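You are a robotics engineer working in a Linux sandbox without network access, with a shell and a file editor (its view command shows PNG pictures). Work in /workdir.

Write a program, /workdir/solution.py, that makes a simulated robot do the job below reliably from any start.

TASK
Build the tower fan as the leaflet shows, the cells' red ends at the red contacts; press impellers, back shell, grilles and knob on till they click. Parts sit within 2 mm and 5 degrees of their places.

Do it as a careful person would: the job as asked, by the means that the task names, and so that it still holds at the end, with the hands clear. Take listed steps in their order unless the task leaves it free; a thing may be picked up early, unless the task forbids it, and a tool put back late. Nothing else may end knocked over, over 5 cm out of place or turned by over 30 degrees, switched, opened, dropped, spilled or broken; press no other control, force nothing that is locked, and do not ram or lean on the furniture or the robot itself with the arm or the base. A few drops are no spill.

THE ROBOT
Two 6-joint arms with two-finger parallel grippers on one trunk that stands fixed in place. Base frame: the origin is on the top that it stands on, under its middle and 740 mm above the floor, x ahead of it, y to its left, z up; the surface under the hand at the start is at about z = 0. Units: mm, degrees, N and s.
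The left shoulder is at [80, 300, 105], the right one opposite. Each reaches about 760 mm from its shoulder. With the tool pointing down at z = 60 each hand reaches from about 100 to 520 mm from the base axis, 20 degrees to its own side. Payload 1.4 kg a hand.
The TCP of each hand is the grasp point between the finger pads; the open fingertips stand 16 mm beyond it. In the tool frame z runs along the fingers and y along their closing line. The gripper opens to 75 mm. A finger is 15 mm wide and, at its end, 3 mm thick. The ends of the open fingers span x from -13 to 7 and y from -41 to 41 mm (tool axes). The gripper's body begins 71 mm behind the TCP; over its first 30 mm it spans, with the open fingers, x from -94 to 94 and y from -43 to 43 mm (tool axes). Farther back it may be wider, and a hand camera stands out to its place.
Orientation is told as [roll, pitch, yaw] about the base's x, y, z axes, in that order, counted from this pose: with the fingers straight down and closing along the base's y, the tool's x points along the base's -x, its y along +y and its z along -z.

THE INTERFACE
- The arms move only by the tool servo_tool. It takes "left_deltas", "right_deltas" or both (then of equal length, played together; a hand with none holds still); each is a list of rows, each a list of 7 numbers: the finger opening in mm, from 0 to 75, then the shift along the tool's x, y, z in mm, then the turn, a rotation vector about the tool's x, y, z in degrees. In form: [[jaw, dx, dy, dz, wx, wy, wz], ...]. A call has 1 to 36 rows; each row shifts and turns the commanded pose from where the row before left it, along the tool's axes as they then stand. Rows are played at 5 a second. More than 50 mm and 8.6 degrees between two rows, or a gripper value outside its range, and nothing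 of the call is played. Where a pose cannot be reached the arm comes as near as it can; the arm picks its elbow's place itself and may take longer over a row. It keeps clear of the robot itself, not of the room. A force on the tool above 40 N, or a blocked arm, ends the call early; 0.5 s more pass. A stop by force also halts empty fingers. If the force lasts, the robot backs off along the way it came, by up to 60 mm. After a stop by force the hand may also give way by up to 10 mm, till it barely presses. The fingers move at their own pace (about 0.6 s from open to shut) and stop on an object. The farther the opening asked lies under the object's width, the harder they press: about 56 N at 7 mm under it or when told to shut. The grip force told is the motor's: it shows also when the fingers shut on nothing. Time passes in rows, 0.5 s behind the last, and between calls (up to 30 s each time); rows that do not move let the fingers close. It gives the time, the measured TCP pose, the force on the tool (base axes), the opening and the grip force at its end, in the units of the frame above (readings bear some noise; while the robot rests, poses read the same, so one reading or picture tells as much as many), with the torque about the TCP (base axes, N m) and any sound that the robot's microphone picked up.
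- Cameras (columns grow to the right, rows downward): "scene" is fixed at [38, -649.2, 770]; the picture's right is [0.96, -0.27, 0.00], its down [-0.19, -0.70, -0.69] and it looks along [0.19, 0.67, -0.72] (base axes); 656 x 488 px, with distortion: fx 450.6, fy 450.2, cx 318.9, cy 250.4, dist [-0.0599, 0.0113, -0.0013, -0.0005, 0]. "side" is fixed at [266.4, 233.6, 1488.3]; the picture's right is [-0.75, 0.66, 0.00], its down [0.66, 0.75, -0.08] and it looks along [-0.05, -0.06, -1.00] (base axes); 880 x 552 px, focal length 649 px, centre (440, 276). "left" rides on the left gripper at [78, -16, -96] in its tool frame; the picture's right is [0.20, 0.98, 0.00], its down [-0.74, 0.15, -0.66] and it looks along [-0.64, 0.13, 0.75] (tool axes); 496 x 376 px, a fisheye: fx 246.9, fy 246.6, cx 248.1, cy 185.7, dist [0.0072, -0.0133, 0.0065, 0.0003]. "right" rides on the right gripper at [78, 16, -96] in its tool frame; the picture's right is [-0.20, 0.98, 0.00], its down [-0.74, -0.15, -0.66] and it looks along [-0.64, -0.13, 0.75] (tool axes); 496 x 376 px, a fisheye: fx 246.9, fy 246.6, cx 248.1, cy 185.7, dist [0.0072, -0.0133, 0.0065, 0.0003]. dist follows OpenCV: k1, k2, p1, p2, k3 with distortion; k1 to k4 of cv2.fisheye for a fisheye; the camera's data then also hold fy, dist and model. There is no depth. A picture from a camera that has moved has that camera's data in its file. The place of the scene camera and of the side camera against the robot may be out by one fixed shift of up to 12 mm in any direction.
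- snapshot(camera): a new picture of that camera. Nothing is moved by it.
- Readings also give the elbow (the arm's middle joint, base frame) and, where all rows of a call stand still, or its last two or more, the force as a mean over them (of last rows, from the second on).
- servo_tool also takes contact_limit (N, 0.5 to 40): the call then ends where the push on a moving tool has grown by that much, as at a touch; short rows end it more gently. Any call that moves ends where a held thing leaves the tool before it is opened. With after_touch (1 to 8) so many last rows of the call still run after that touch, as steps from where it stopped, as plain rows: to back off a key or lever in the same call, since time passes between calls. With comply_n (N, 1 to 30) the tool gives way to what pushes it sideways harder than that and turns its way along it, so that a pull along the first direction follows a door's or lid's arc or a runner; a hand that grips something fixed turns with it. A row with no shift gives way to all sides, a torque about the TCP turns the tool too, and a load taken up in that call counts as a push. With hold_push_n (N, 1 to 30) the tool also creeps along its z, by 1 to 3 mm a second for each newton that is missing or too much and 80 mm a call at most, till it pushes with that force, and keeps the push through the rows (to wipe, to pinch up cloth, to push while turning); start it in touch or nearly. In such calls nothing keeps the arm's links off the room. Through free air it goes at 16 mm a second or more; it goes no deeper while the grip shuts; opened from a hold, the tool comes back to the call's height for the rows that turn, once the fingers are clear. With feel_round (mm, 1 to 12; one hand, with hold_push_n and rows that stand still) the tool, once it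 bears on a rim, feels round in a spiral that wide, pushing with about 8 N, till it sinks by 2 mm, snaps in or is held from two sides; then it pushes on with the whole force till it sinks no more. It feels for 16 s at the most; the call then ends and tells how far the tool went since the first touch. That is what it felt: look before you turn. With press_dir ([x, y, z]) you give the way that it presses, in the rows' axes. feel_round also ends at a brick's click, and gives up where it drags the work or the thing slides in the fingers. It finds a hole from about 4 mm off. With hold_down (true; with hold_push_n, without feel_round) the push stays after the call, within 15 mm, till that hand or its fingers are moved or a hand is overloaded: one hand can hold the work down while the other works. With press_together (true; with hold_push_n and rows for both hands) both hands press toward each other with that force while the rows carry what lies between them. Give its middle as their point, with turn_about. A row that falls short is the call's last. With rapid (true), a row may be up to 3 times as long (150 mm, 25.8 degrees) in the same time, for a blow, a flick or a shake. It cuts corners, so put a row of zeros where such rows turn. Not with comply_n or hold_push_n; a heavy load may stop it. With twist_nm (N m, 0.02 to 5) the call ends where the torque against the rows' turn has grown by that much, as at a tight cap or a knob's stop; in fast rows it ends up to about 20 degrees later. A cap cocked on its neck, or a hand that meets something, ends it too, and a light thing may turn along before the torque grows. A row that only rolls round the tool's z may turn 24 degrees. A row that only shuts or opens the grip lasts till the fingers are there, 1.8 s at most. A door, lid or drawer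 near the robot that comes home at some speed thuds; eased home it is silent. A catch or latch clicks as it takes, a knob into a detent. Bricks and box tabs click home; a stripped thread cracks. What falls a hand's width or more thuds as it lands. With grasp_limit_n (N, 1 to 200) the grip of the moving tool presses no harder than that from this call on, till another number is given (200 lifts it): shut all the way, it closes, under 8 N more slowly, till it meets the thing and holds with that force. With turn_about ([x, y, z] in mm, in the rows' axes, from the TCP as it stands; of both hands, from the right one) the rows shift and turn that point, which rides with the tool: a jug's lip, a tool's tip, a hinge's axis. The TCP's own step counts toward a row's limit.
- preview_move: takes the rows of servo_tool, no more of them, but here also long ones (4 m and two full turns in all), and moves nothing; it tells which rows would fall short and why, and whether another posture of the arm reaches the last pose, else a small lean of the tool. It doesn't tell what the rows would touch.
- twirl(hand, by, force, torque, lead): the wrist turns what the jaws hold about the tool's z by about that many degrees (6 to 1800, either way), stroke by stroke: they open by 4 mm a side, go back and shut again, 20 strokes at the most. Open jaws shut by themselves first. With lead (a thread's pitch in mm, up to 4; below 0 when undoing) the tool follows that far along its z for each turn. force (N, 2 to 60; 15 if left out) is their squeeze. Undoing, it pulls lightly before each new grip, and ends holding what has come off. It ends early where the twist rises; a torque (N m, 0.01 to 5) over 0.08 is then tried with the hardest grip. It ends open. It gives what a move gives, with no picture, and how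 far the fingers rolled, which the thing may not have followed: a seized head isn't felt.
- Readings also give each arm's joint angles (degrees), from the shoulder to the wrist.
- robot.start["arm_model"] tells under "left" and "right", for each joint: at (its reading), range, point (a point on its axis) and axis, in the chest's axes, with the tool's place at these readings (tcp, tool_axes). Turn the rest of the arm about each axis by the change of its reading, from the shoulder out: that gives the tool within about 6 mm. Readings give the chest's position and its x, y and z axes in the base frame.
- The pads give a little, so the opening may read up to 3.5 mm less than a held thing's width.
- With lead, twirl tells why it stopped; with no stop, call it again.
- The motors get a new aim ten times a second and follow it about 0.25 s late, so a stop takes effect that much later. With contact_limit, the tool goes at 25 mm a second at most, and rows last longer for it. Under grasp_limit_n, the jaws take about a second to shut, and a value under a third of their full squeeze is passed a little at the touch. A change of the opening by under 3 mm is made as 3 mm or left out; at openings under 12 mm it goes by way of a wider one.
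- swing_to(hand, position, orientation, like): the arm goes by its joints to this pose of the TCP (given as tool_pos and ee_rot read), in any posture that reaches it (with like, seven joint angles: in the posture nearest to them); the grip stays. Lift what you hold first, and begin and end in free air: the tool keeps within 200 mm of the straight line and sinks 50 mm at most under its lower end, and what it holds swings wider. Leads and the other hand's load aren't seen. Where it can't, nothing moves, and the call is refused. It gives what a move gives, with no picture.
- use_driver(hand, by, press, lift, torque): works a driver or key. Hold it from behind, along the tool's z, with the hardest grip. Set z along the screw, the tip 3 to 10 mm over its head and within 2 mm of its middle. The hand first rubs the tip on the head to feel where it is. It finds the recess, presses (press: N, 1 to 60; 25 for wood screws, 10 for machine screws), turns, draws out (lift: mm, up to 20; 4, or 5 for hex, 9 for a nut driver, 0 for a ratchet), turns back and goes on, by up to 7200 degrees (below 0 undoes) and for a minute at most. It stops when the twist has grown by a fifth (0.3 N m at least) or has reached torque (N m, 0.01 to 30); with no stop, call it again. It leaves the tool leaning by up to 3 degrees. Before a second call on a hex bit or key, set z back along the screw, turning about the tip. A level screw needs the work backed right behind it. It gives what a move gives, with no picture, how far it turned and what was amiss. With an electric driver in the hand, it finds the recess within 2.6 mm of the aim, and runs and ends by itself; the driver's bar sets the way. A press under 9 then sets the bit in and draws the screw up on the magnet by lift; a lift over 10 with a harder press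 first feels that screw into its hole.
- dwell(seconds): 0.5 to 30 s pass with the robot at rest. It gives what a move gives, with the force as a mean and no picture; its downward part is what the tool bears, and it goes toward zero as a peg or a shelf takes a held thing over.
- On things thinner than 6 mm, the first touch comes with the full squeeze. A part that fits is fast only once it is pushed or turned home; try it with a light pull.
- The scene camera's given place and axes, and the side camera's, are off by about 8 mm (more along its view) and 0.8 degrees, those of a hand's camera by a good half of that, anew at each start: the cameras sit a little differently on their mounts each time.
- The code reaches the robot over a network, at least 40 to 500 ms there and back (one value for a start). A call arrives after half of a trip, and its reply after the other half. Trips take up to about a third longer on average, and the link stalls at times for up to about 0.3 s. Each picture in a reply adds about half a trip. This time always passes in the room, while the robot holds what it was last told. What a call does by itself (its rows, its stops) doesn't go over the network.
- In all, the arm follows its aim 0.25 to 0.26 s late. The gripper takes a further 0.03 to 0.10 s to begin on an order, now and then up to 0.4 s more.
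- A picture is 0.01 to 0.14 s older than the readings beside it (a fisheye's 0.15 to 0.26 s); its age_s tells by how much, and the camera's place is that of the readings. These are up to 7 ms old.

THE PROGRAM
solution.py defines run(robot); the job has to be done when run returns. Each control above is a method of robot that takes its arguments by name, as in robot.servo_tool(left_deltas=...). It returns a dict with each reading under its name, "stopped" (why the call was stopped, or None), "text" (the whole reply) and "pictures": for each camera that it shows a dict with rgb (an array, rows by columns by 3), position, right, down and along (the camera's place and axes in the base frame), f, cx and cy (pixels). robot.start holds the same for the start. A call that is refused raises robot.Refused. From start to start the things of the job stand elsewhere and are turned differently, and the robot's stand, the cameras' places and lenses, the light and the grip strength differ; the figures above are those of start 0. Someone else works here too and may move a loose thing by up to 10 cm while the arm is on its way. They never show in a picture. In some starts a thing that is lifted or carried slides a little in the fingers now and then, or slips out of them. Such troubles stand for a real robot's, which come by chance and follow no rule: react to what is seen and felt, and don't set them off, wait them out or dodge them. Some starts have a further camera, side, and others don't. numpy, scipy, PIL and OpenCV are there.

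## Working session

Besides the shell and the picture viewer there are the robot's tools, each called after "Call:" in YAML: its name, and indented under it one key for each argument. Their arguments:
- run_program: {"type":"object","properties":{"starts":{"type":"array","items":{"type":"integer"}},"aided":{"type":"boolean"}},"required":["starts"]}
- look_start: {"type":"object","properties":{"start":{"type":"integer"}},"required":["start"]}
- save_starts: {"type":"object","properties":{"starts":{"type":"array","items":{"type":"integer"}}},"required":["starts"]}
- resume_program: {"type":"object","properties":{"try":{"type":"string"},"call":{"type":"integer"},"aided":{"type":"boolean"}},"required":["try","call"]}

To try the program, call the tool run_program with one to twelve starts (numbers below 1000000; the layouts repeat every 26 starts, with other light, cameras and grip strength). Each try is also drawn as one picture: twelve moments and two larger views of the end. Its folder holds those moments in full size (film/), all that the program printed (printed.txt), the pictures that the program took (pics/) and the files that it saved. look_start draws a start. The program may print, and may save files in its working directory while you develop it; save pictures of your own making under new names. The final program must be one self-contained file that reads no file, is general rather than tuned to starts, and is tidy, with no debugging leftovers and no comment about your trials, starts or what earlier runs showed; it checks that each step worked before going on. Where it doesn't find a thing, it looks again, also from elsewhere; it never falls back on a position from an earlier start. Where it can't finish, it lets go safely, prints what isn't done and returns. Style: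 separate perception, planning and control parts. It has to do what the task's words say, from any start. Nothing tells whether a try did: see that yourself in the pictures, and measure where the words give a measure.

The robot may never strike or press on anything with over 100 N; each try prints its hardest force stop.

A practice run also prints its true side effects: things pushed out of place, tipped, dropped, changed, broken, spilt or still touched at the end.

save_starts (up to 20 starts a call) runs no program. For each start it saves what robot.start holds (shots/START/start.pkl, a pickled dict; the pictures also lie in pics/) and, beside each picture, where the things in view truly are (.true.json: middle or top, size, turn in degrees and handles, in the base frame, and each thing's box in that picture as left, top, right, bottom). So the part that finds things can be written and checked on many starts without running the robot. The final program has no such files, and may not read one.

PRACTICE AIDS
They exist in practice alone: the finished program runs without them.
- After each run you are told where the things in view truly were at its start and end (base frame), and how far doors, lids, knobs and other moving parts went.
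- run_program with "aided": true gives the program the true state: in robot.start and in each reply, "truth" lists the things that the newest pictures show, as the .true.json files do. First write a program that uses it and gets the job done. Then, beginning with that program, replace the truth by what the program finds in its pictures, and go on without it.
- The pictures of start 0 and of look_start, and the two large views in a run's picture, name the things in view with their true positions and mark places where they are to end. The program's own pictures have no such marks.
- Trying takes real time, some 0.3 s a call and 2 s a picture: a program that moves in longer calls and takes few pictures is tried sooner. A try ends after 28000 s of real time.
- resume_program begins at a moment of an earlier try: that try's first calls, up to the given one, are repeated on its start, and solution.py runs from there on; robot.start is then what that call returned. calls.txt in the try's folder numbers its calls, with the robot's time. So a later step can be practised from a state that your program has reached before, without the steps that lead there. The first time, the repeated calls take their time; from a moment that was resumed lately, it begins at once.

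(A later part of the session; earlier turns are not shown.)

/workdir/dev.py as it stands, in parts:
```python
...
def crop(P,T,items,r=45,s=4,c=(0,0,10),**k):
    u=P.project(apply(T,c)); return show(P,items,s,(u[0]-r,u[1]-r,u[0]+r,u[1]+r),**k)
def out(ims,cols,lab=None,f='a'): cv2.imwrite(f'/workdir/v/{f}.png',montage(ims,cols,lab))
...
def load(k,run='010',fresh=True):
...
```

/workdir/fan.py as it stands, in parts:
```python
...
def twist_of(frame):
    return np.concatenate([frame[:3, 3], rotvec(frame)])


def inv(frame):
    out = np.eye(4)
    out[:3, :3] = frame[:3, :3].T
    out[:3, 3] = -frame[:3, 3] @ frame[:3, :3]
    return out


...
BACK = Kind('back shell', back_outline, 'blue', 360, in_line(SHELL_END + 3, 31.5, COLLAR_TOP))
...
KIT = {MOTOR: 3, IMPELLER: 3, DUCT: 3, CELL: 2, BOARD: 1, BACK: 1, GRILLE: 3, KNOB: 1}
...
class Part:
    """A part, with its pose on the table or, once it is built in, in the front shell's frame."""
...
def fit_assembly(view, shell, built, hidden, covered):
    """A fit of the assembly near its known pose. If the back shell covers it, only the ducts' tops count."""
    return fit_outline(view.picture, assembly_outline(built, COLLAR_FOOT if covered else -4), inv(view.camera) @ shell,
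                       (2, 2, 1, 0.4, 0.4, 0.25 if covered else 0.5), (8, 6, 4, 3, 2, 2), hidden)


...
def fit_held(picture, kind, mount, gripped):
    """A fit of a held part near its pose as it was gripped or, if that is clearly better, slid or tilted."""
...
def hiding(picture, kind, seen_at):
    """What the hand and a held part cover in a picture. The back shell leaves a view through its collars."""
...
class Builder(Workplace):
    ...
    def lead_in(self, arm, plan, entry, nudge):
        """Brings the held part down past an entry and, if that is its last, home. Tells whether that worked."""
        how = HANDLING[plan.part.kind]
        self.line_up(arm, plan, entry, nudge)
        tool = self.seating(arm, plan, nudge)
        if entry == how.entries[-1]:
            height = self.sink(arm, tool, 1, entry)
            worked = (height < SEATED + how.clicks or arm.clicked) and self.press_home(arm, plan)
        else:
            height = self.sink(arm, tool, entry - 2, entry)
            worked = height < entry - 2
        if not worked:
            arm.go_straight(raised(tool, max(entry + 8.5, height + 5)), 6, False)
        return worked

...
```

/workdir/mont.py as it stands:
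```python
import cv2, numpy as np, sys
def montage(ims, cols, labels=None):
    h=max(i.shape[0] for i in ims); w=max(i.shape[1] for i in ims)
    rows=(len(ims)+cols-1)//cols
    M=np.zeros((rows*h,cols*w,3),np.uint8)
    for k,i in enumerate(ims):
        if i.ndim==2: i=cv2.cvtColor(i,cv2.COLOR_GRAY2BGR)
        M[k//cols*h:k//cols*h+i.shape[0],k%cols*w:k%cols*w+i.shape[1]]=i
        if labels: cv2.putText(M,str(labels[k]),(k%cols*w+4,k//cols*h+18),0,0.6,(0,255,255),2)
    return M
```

```bash
cd /workdir && for k in 6 5; do echo "== $k"; awk '/^BACK.*seat/{f=1} /^GRILLE/{f=0} f' runs/019_start$k/notes.txt | grep -vE "seen|lower" | awk '/load/{l=$2" "$5" "$7" "$8" "$9" "$10" "$11" "$12; next} /asm/{sub(/^ +/,""); print "   ld "l" | "$0; next} /press/{p=p" "$2":"$4; next} {if(p){print "   press"p; p=""} print}' | cut -c1-135 | head -60; done
```

```text
== 6
BACK SHELL R [381.3 -154.6 0.0] -> seat [0.0 0.0] yaw 180 180 lean 0 roll 0 ease 20 ck 679 t 975
   ld 695 0.79 [0.8 0.5 0.8 -0.0 0.2 0.1] | asm 0.72 88 [0.6 0.0 1.6 0.1 -0.1 0.1] 
  settle 1 [-0.3 -0.4 1.1 -0.2 -0.2 0.0]
   ld 700 0.79 [0.9 0.6 0.6 0.2 0.2 0.1] | asm 0.80 171 [0.2 -0.1 0.4 -0.1 -0.1 0.2] 
   trim 7 [0.7 2.0 0.9] [0.1 0.2 0.4]
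   ld 708 0.80 [0.9 0.6 0.6 0.2 0.2 0.1] | asm 0.79 165 [0.2 -0.0 0.6 -0.1 -0.1 0.2] 
  sink 1 h 10.25 17.72 [0.5 -1.0 10.2 -1.1 -0.6 -0.1] [-1.1 -0.6 1.0]
   ld 710 0.81 [0.9 0.6 0.6 0.3 0.2 0.1] | asm 0.95 223 [0.2 -0.3 0.7 -0.1 -0.1 0.2] 
   trim 2 [2.1 1.7 0.3] [-0.5 -0.1 -0.0]
   ld 713 0.81 [0.9 0.6 0.6 0.2 0.2 0.2] | asm 0.89 196 [0.4 0.6 0.4 0.1 -0.0 -0.3] 
   trim 2 [0.7 -0.3 -1.6] [-0.1 -0.1 -0.1]
   ld 716 0.85 [0.9 0.6 0.5 0.2 0.1 0.1] | asm 0.93 202 [0.3 0.5 0.6 0.0 0.0 -0.2] 
  sink 4 h 4.04 9.86 [-2.3 0.6 4.0 -1.7 -0.9 0.1] [-3.3 -2.8 9.3]
   ld 723 0.85 [0.9 0.6 0.4 0.1 0.3 0.2] | asm 0.92 252 [-0.7 0.7 0.2 0.0 -0.0 -0.0] 
   trim 3 [1.5 2.7 0.9] [-0.2 0.3 0.2]
   ld 727 0.84 [0.9 0.6 0.4 0.2 0.3 0.2] | asm 0.95 230 [-0.7 0.8 0.5 0.0 0.0 -0.2] 
  sink 4 h 3.49 6.95 [0.1 -0.2 3.5 -1.0 0.0 0.0] [-2.4 -2.7 8.6]
   ld 739 0.86 [0.8 0.5 0.5 0.1 0.4 0.1] | asm 0.96 207 [-2.3 0.3 0.1 -0.1 0.2 0.0] 
   ld 742 0.84 [0.8 0.6 0.4 0.2 0.4 0.2] | asm 0.94 235 [-0.7 0.6 0.2 0.1 -0.1 -0.1] 
   press 14:-0.51 18:-0.44 22:-0.59 26:-1.65 30:-2.68 33:-0.45
   trim 1 [1.4 0.2 0.1] [-0.2 -0.4 -0.1]
   ld 744 0.83 [0.8 0.6 0.4 0.2 0.4 0.2] | asm 0.94 223 [-0.4 0.7 0.6 -0.0 -0.1 -0.0] 
  sink 4 h 3.60 7.59 [-1.8 -0.2 3.6 -0.8 -0.1 -0.0] [-3.1 -3.4 9.1]
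   ld 756 0.85 [0.8 0.5 0.5 0.1 0.6 0.1] | asm 0.95 207 [-2.8 -0.2 -0.3 0.0 0.1 0.1] 
   ld 759 0.83 [0.7 0.6 0.4 0.2 0.7 0.2] | asm 0.95 212 [-0.6 0.6 0.5 -0.0 -0.0 -0.0] 
   press 14:-1.00 18:-0.30 22:-0.55 26:-1.80 30:-2.64 33:-0.20
   trim 2 [1.7 -0.6 -0.1] [0.1 0.3 -0.3]
   ld 762 0.83 [0.7 0.6 0.4 0.1 0.7 0.1] | asm 0.96 216 [-0.3 0.0 0.7 -0.0 -0.1 -0.0] 
  sink 4 h 3.80 7.56 [-1.4 0.6 3.8 -0.4 -0.4 0.1] [-2.7 -3.9 6.8]
   ld 769 0.81 [0.5 0.7 0.4 0.2 1.1 0.1] | asm 0.93 210 [-0.2 0.1 0.0 0.0 -0.0 -0.1] 
   trim 4 [0.8 2.2 0.2] [-0.1 0.1 0.3]
   ld 774 0.83 [0.6 0.6 0.4 0.1 1.1 0.1] | asm 0.95 215 [-0.3 0.3 0.3 0.0 -0.1 -0.1] 
  sink 4 h 3.68 9.41 [-0.4 -0.6 3.7 -1.3 0.1 -0.0] [-4.7 -2.9 7.3]
   ld 781 0.83 [0.5 0.6 0.4 0.1 1.2 0.1] | asm 0.95 218 [-0.2 -0.5 0.1 -0.1 -0.0 0.1] 
   trim 2 [1.8 0.7 0.8] [0.2 -0.1 0.2]
   ld 784 0.83 [0.5 0.6 0.4 0.2 1.2 0.1] | asm 0.97 228 [-0.2 -0.5 0.3 0.0 -0.1 0.0] 
  sink 4 h 4.69 7.57 [-1.1 0.1 4.7 -0.4 -0.2 0.1] [-3.5 -3.3 8.1]
   ld 791 0.84 [0.5 0.6 0.3 0.1 1.2 0.1] | asm 0.92 215 [-0.2 -0.3 0.1 0.1 0.0 0.1] 
   trim 4 [0.6 0.9 0.5] [0.2 -0.2 0.3]
   ld 796 0.82 [0.5 0.6 0.3 0.1 1.3 0.2] | asm 0.90 216 [-0.1 -0.0 0.7 0.0 -0.0 0.1] 
  sink 3 h 0.83 7.78 [0.2 0.8 0.8 0.3 0.0 -0.2] [3.7 4.8 6.5]
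   press 14:-1.19 18:-0.34
    heard snap 802
   ld 804 0.81 [0.6 0.5 0.4 -0.0 1.0 0.1] | asm 0.91 158 [0.9 -0.1 -1.3 0.2 -0.5 0.1] 
   ld 804 0.81 [0.6 0.5 0.4 -0.0 1.0 0.1] | asm 0.97 432 [1.5 0.3 0.9 0.1 0.0 -0.0] 
   press 22:-1.18
  DONE 0.97 0.75 [0.0 0.1 0.0 0.2 -0.0 0.0] [0.4 0.8 21.2] z[26.0, 69.0] tilt 0 yaw -90.0
== 5
BACK SHELL L [383.7 125.5 0.0] -> seat [0.0 0.0] yaw 0 0 lean 0 roll 0 ease 20 ck 660 t 937
   ld 676 0.68 [-0.6 0.4 -0.0 0.1 -0.4 0.1] | asm 0.74 116 [-0.0 0.3 0.5 -0.0 0.0 -0.0] 
  settle 0 [1.1 0.5 1.4 0.0 -0.2 0.1]
   ld 680 0.76 [-0.6 0.4 -0.0 0.1 -0.4 0.1] | asm 0.66 104 [0.8 -0.7 0.0 -0.0 0.0 0.0] 
   trim 10 [-0.9 -2.2 0.4] [0.1 0.2 0.1]
   ld 691 0.77 [-0.6 0.4 0.0 0.1 -0.4 0.1] | asm 0.63 100 [-0.2 0.3 0.2 -0.0 -0.1 0.0] 
   trim 3 [1.2 1.2 0.1] [-0.3 0.3 -0.1]
   ld 695 0.77 [-0.5 0.5 0.0 0.2 -0.4 0.1] | asm 0.63 99 [0.1 0.5 0.1 0.0 -0.2 -0.1] 
  sink 2 h 9.11 16.20 [-0.7 -0.9 9.1 -1.2 0.4 -0.0] [-2.6 1.4 0.1]
   ld 698 0.82 [-0.6 0.4 0.0 0.0 -0.4 0.1] | asm 0.69 142 [-0.1 0.4 -0.0 -0.1 -0.1 -0.1] 
   trim 1 [1.7 -1.6 -0.1] [-0.1 0.2 -0.1]
   ld 700 0.80 [-0.5 0.5 -0.0 0.2 -0.4 0.0] | asm 0.71 147 [0.2 0.3 0.4 -0.0 -0.2 -0.1] 
  sink 4 h 3.67 8.87 [-0.0 -0.1 3.7 0.3 -0.2 -0.0] [3.3 -5.6 9.0]
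   ld 707 0.82 [-0.6 0.4 0.0 0.2 -0.3 0.0] | asm 0.69 146 [0.1 0.1 -0.3 -0.0 0.0 -0.0] 
   trim 6 [0.3 -1.6 -0.9] [-0.1 0.1 0.2]
   ld 714 0.80 [-0.6 0.3 0.0 0.0 -0.3 -0.1] | asm 0.72 142 [0.4 0.3 -0.0 0.0 -0.1 -0.0] 
  sink 4 h 2.76 8.96 [0.1 -0.6 2.8 -1.5 -0.2 -0.1] [-4.3 2.7 8.2]
   ld 726 0.83 [-0.9 0.5 0.2 0.2 0.5 -0.0] | asm 0.82 148 [0.7 -0.3 -0.5 -0.1 -0.1 -0.1] 
   ld 729 0.83 [-1.0 0.5 0.2 0.2 0.6 -0.0] | asm 0.85 182 [0.4 0.2 0.1 0.0 -0.1 -0.0] 
   press 14:-0.80 18:-0.61 22:-0.99 26:-1.15 30:-3.43 33:-0.87
   trim 4 [1.5 -0.2 0.5] [0.2 -0.2 0.4]
   ld 734 0.83 [-1.1 0.4 0.2 0.2 0.6 -0.0] | asm 0.79 164 [-0.4 -0.3 -0.0 -0.1 0.0 -0.1] 
  sink 4 h 3.16 7.36 [0.2 0.4 3.2 -0.4 0.1 0.3] [-2.2 0.1 7.8]
   ld 746 0.85 [-1.5 0.5 0.4 0.2 1.6 -0.1] | asm 0.85 182 [0.5 -0.8 -0.7 -0.1 -0.2 -0.1] 
   ld 749 0.85 [-1.5 0.5 0.4 0.2 1.7 -0.1] | asm 0.77 193 [-0.3 0.2 0.4 -0.0 0.0 -0.0] 
   press 14:-1.19 18:-0.95 22:-0.64 26:-1.58 30:-2.02 33:-1.80
   trim 3 [1.0 -1.3 -1.3] [-0.0 -0.2 0.5]
   ld 755 0.83 [-1.6 0.5 0.4 0.2 1.7 -0.1] | asm 0.70 145 [0.2 0.4 -0.4 0.0 0.0 0.0] 
   trim 5 [0.4 -1.4 -0.8] [0.1 -0.1 0.5]
   ld 761 0.84 [-1.6 0.5 0.4 0.2 1.7 -0.1] | asm 0.77 147 [0.1 -0.0 -0.3 0.0 -0.1 0.0] 
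  sink 4 h 2.71 9.44 [0.6 -0.1 2.7 -1.1 0.3 -0.2] [-3.0 0.5 8.2]
   ld 773 0.87 [-1.8 0.4 0.5 0.2 2.1 -0.1] | asm 0.83 162 [0.4 -0.8 -0.6 -0.0 -0.1 -0.2] 
   ld 776 0.85 [-1.8 0.5 0.5 0.2 2.1 -0.1] | asm 0.75 172 [-0.1 0.4 -0.0 0.0 0.0 -0.0] 
   press 14:-0.68 18:-0.97 22:-0.44 26:-1.18 30:-3.38 33:-0.79
   trim 9 [0.7 -1.3 -0.7] [-0.3 0.2 -0.1]
   ld 786 0.86 [-1.9 0.4 0.6 0.1 2.2 -0.1] | asm 0.82 174 [-0.1 0.4 -0.2 0.0 -0.2 0.0] 
  sink 7 h 2.68 7.72 [0.8 -0.9 2.7 -1.0 0.5 -0.1] [-3.0 0.5 9.4]
   ld 801 0.86 [-2.0 0.5 0.5 0.2 2.7 -0.2] | asm 0.88 202 [0.3 -0.9 -0.6 -0.0 -0.0 -0.1] 
   ld 804 0.84 [-2.0 0.5 0.5 0.3 2.7 -0.2] | asm 0.80 184 [0.2 0.3 0.1 0.0 -0.2 0.1] 
   press 14:-0.72 18:-0.39 22:-0.56 26:-1.90 30:-3.04 33:-0.82
   trim 7 [1.1 -1.6 -0.1] [-0.1 -0.2 -0.1]
   ld 812 0.86 [-2.0 0.6 0.5 0.4 2.7 -0.2] | asm 0.73 157 [-0.5 -0.2 -0.1 0.0 0.0 0.1] 
   trim 10 [-0.7 0.5 -0.1] [0.5 0.4 0.6]
   ld 823 0.85 [-2.0 0.5 0.6 0.2 2.7 -0.2] | asm 0.83 176 [-0.3 0.0 -0.4 -0.0 -0.1 0.0] 
   trim 8 [0.9 0.3 0.5] [0.1 0.3 0.1]
   ld 832 0.84 [-2.0 0.5 0.6 0.2 2.7 -0.2] | asm 0.75 158 [-0.4 -0.5 0.1 -0.0 -0.0 0.0] 
   trim 1 [-0.7 0.5 0.3] [-0.1 -0.2 0.2]
  sink 4 h 0.25 6.93 [0.1 1.0 0.2 0.1 -0.4 -0.1] [0.4 0.8 8.1]
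   press 14:-1.06 18:-0.66 22:-0.53
    heard snap 841
   ld 843 0.86 [-2.0 0.6 0.6 0.4 2.7 -0.2] | asm 0.87 153 [0.2 -1.0 -0.3 -0.2 -0.1 -0.1] 
   ld 843 0.86 [-2.0 0.6 0.6 0.4 2.7 -0.2] | asm 0.93 446 [-0.2 -0.7 0.2 -0.0 -0.1 -0.0] 
   press 26:-2.88
  DONE 0.93 0.81 [-0.1 -0.1 0.0 -0.1 -0.0 0.0] [-0.6 -0.7 21.2] z[26.0, 69.0] tilt 0 yaw -90.0
```

```bash
cd /workdir && cat > bk3.py <<'E'
from dev import *
import re
KD={k.name:k for k in KIT}; run=sys.argv[1]
for k in sys.argv[2].split(','):
    rigs,V,D=load(k,run,False); S=D['shell']; B=[Part(KD[n],p) for n,p in D['built']]; B=B[:[p.kind for p in B].index(BACK)] if any(p.kind is BACK for p in B) else B
    L=open(f'runs/{run}_start{k}/notes.txt').read(); L=L[L.index('BACK SHELL'):]; L=L[:L.index('GRILLE')] if 'GRILLE' in L else L
    print('==',k,re.findall(r'BACK SHELL (.).*seat.*yaw (\d+ \d+ lean \d+)',L))
    byn={v.n:v for v in V}; last=None
    for l in L.split('\n'):
        if l.startswith('   load'): last=int(l.split()[1]); 
        if l.startswith('  sink') and float(l.split()[3])<5.5: print('  ',l.strip()[5:])
        if l.startswith('   load') and byn[last].tag in('press_home',):
            v=byn[last]; hs=fit_held(v.picture,BACK,v.rig.mount,v.load[1]).seen_at
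            f=fit_assembly(v,S,B,hiding(v.picture,BACK,hs),True); print('        pic',last,twist_of(inv(f.seen_at)@hs).round(1))
        if 'heard' in l: print('        SNAP')
E
export OMP_NUM_THREADS=1; python3 bk3.py 019 2,3,4,5,6,8,10,11,12,18
```

```text
== 2 [('L', '0 0 lean 0'), ('L', '0 0 lean 16')]
   4 h 2.12 9.97 [2.6 1.0 2.1 -1.2 1.1 0.1] [-4.1 4.1 7.1]
        pic 616 [ 2.6  0.4  3.5 -1.5  0.9  0.1]
   4 h 3.16 7.13 [0.4 0.6 3.2 -1.0 0.2 0.0] [-1.2 1.3 8.4]
        pic 644 [ 0.2  0.2  3.8 -1.4  0.8 -0.6]
   4 h 3.18 8.44 [0.2 -0.2 3.2 -0.5 0.9 -0.1] [-3.3 3.8 5.5]
        pic 669 [ 1.4 -0.4  4.2 -0.8  1.  -0.2]
   4 h 4.47 7.23 [0.3 -0.0 4.5 -0.1 -0.4 -0.0] [-1.2 -0.1 7.7]
   4 h 2.39 9.07 [0.3 -0.1 2.4 -0.8 1.3 0.1] [-3.9 4.4 7.3]
        pic 707 [ 0.4  0.7  3.5 -1.4  0.7  0. ]
   4 h 3.63 6.41 [0.1 0.3 3.6 -0.5 0.2 0.2] [-3.6 3.2 6.5]
   4 h 0.69 10.44 [0.5 0.3 0.7 -0.1 -0.3 0.1] [2.8 -4.5 7.5]
        pic 755 [ 3.9 -0.1  0.9 -0.3 -0.2 -0.1]
   4 h 3.68 7.92 [0.5 0.2 3.7 -1.0 0.2 -0.0] [-3.0 2.2 7.3]
   8 h -1.15 8.44 [2.1 -0.1 -1.2 0.2 -0.5 -0.3] [-4.5 1.7 7.0]
   4 h 3.12 10.29 [1.1 0.6 3.1 0.4 -0.3 -0.1] [3.5 -3.1 10.4]
        pic 853 [ 2.3  1.4  3.9  0.2  1.2 -0.3]
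   4 h 2.64 7.51 [0.4 0.2 2.6 -0.6 0.7 -0.0] [-3.5 1.3 8.2]
        pic 882 [ 0.9  1.4  3.5 -1.   0.9 -0.1]
   4 h 0.63 8.22 [-0.8 -0.2 0.6 0.1 -0.0 0.1] [6.1 -2.5 3.8]
        SNAP
        pic 920 [ 0.8 -0.2  0.6  0.1 -0.3 -0. ]
== 3 [('L', '0 0 lean 0')]
   4 h 2.44 9.32 [2.4 0.7 2.4 -1.4 1.3 -0.2] [-5.1 4.2 7.2]
        pic 627 [ 2.4  0.3  3.8 -1.3  1.1 -0.1]
   4 h 2.96 8.39 [0.4 0.6 3.0 -1.0 0.7 0.1] [-2.5 1.4 8.6]
        SNAP
        pic 638 [ 0.2 -1.1  1.1 -0.7 -0.2  0.3]
== 4 [('L', '0 0 lean 0')]
   4 h 3.36 10.53 [0.1 -0.0 3.4 -1.1 1.0 0.1] [-1.4 0.9 6.6]
        SNAP
        pic 651 [-0.4 -0.5  1.1 -0.5 -0.3 -0.1]
== 5 [('L', '0 0 lean 0')]
   4 h 3.67 8.87 [-0.0 -0.1 3.7 0.3 -0.2 -0.0] [3.3 -5.6 9.0]
   4 h 2.76 8.96 [0.1 -0.6 2.8 -1.5 -0.2 -0.1] [-4.3 2.7 8.2]
        pic 726 [ 0.   0.1  3.6 -1.3  0.6 -0.1]
   4 h 3.16 7.36 [0.2 0.4 3.2 -0.4 0.1 0.3] [-2.2 0.1 7.8]
        pic 746 [ 1.  -0.2  3.8 -1.1  0.8 -0.6]
   4 h 2.71 9.44 [0.6 -0.1 2.7 -1.1 0.3 -0.2] [-3.0 0.5 8.2]
        pic 773 [-0.5  0.5  3.9 -1.4  0.7 -0.1]
   7 h 2.68 7.72 [0.8 -0.9 2.7 -1.0 0.5 -0.1] [-3.0 0.5 9.4]
        pic 801 [ 1.4  1.1  3.5 -1.2  0.6 -0.3]
   4 h 0.25 6.93 [0.1 1.0 0.2 0.1 -0.4 -0.1] [0.4 0.8 8.1]
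        SNAP
        pic 843 [ 0.8  0.1  0.5  0.2 -0.5 -0.2]
== 6 [('R', '180 180 lean 0')]
   4 h 4.04 9.86 [-2.3 0.6 4.0 -1.7 -0.9 0.1] [-3.3 -2.8 9.3]
   4 h 3.49 6.95 [0.1 -0.2 3.5 -1.0 0.0 0.0] [-2.4 -2.7 8.6]
        pic 739 [-0.1 -0.3  4.3 -1.4  1.  -0. ]
   4 h 3.60 7.59 [-1.8 -0.2 3.6 -0.8 -0.1 -0.0] [-3.1 -3.4 9.1]
        pic 756 [ 0.3  0.5  4.5 -1.4  1.  -0.2]
   4 h 3.80 7.56 [-1.4 0.6 3.8 -0.4 -0.4 0.1] [-2.7 -3.9 6.8]
   4 h 3.68 9.41 [-0.4 -0.6 3.7 -1.3 0.1 -0.0] [-4.7 -2.9 7.3]
   4 h 4.69 7.57 [-1.1 0.1 4.7 -0.4 -0.2 0.1] [-3.5 -3.3 8.1]
   3 h 0.83 7.78 [0.2 0.8 0.8 0.3 0.0 -0.2] [3.7 4.8 6.5]
        SNAP
        pic 804 [ 0.2 -0.1  2.4 -0.1  0.5 -0. ]
== 8 [('R', '180 180 lean 0')]
   4 h 1.03 7.15 [-0.8 1.1 1.0 0.1 0.4 0.0] [4.5 7.8 7.2]
        SNAP
        pic 705 [ 0.1 -0.3  1.  -0.1  0.2  0.3]
== 10 [('L', '180 180 lean 0')]
   4 h 0.78 7.45 [-0.4 -0.7 0.8 0.0 0.4 0.1] [1.9 -0.3 13.1]
        SNAP
        pic 647 [-0.3  0.1  1.3 -0.4  0.3 -0.1]
== 11 [('R', '180 180 lean 0')]
   4 h 2.83 9.75 [-0.9 0.6 2.8 -2.0 -1.1 0.3] [-5.2 -2.3 7.9]
        SNAP
        pic 673 [ 0.1 -1.3  1.4 -1.6 -0.1  0.2]
== 12 [('R', '180 180 lean 0')]
   3 h 0.48 10.53 [-0.3 0.1 0.5 0.1 0.1 0.1] [3.9 3.6 5.4]
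        SNAP
        pic 747 [ 0.3 -0.2  1.2  0.2  0.   0.2]
== 18 [('L', '0 0 lean 0')]
   3 h 0.35 6.48 [-0.3 0.2 0.4 -0.1 -0.0 -0.1] [-1.9 1.1 7.2]
        SNAP
        pic 659 [ 0.4 -0.   0.9 -0.3 -0.2 -0.1]
```

```bash
cd /workdir && export OMP_NUM_THREADS=1 && cat z.py | head -20; python3 - <<'E'
from dev import *
ims=[];lab=[]
for k,ns in ((5,(726,773,843)),(2,(707,755,920))):
    rigs,V,D=load(k,'019',False)
    for n in ns:
        v=[v for v in V if v.n==n][0]
        hs=fit_held(v.picture,BACK,v.rig.mount,v.load[1]).seen_at
        ims.append(crop(v.picture,hs,[],55,4.3,(-125,0,38),gain=1.8)); lab.append(f'{k} {n}')
out(ims,3,lab)
E
```

```text
# z.py RUN K n,n,n [scale] [x0,y0,x1,y1]: zoomed hand pictures at call numbers
from dev import *
run,k=sys.argv[1:3]; ns=[int(x) for x in sys.argv[3].split(',')]; s=float(sys.argv[4]) if len(sys.argv)>4 else 2
x0,y0,x1,y1=[int(x) for x in sys.argv[5].split(',')] if len(sys.argv)>5 else (110,60,390,290)
D=ldp(f'runs/{run}_start{k}/log.pkl'); fs=picfiles(k,run)[-len(D['log']):]
S=[min(zip(D['log'],fs),key=lambda p:abs(p[0]['n']-n)) for n in ns]
out([cv2.resize(cv2.convertScaleAbs(cv2.imread(f)[y0:y1,x0:x1],alpha=1.3),None,fx=s,fy=s,interpolation=cv2.INTER_CUBIC) for l,f in S],min(len(S),max(1,int(1700/((x1-x0)*s)))),[f"{l['n']} {l['tag'][:7]} {l['jaw']}" for l,f in S])
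```

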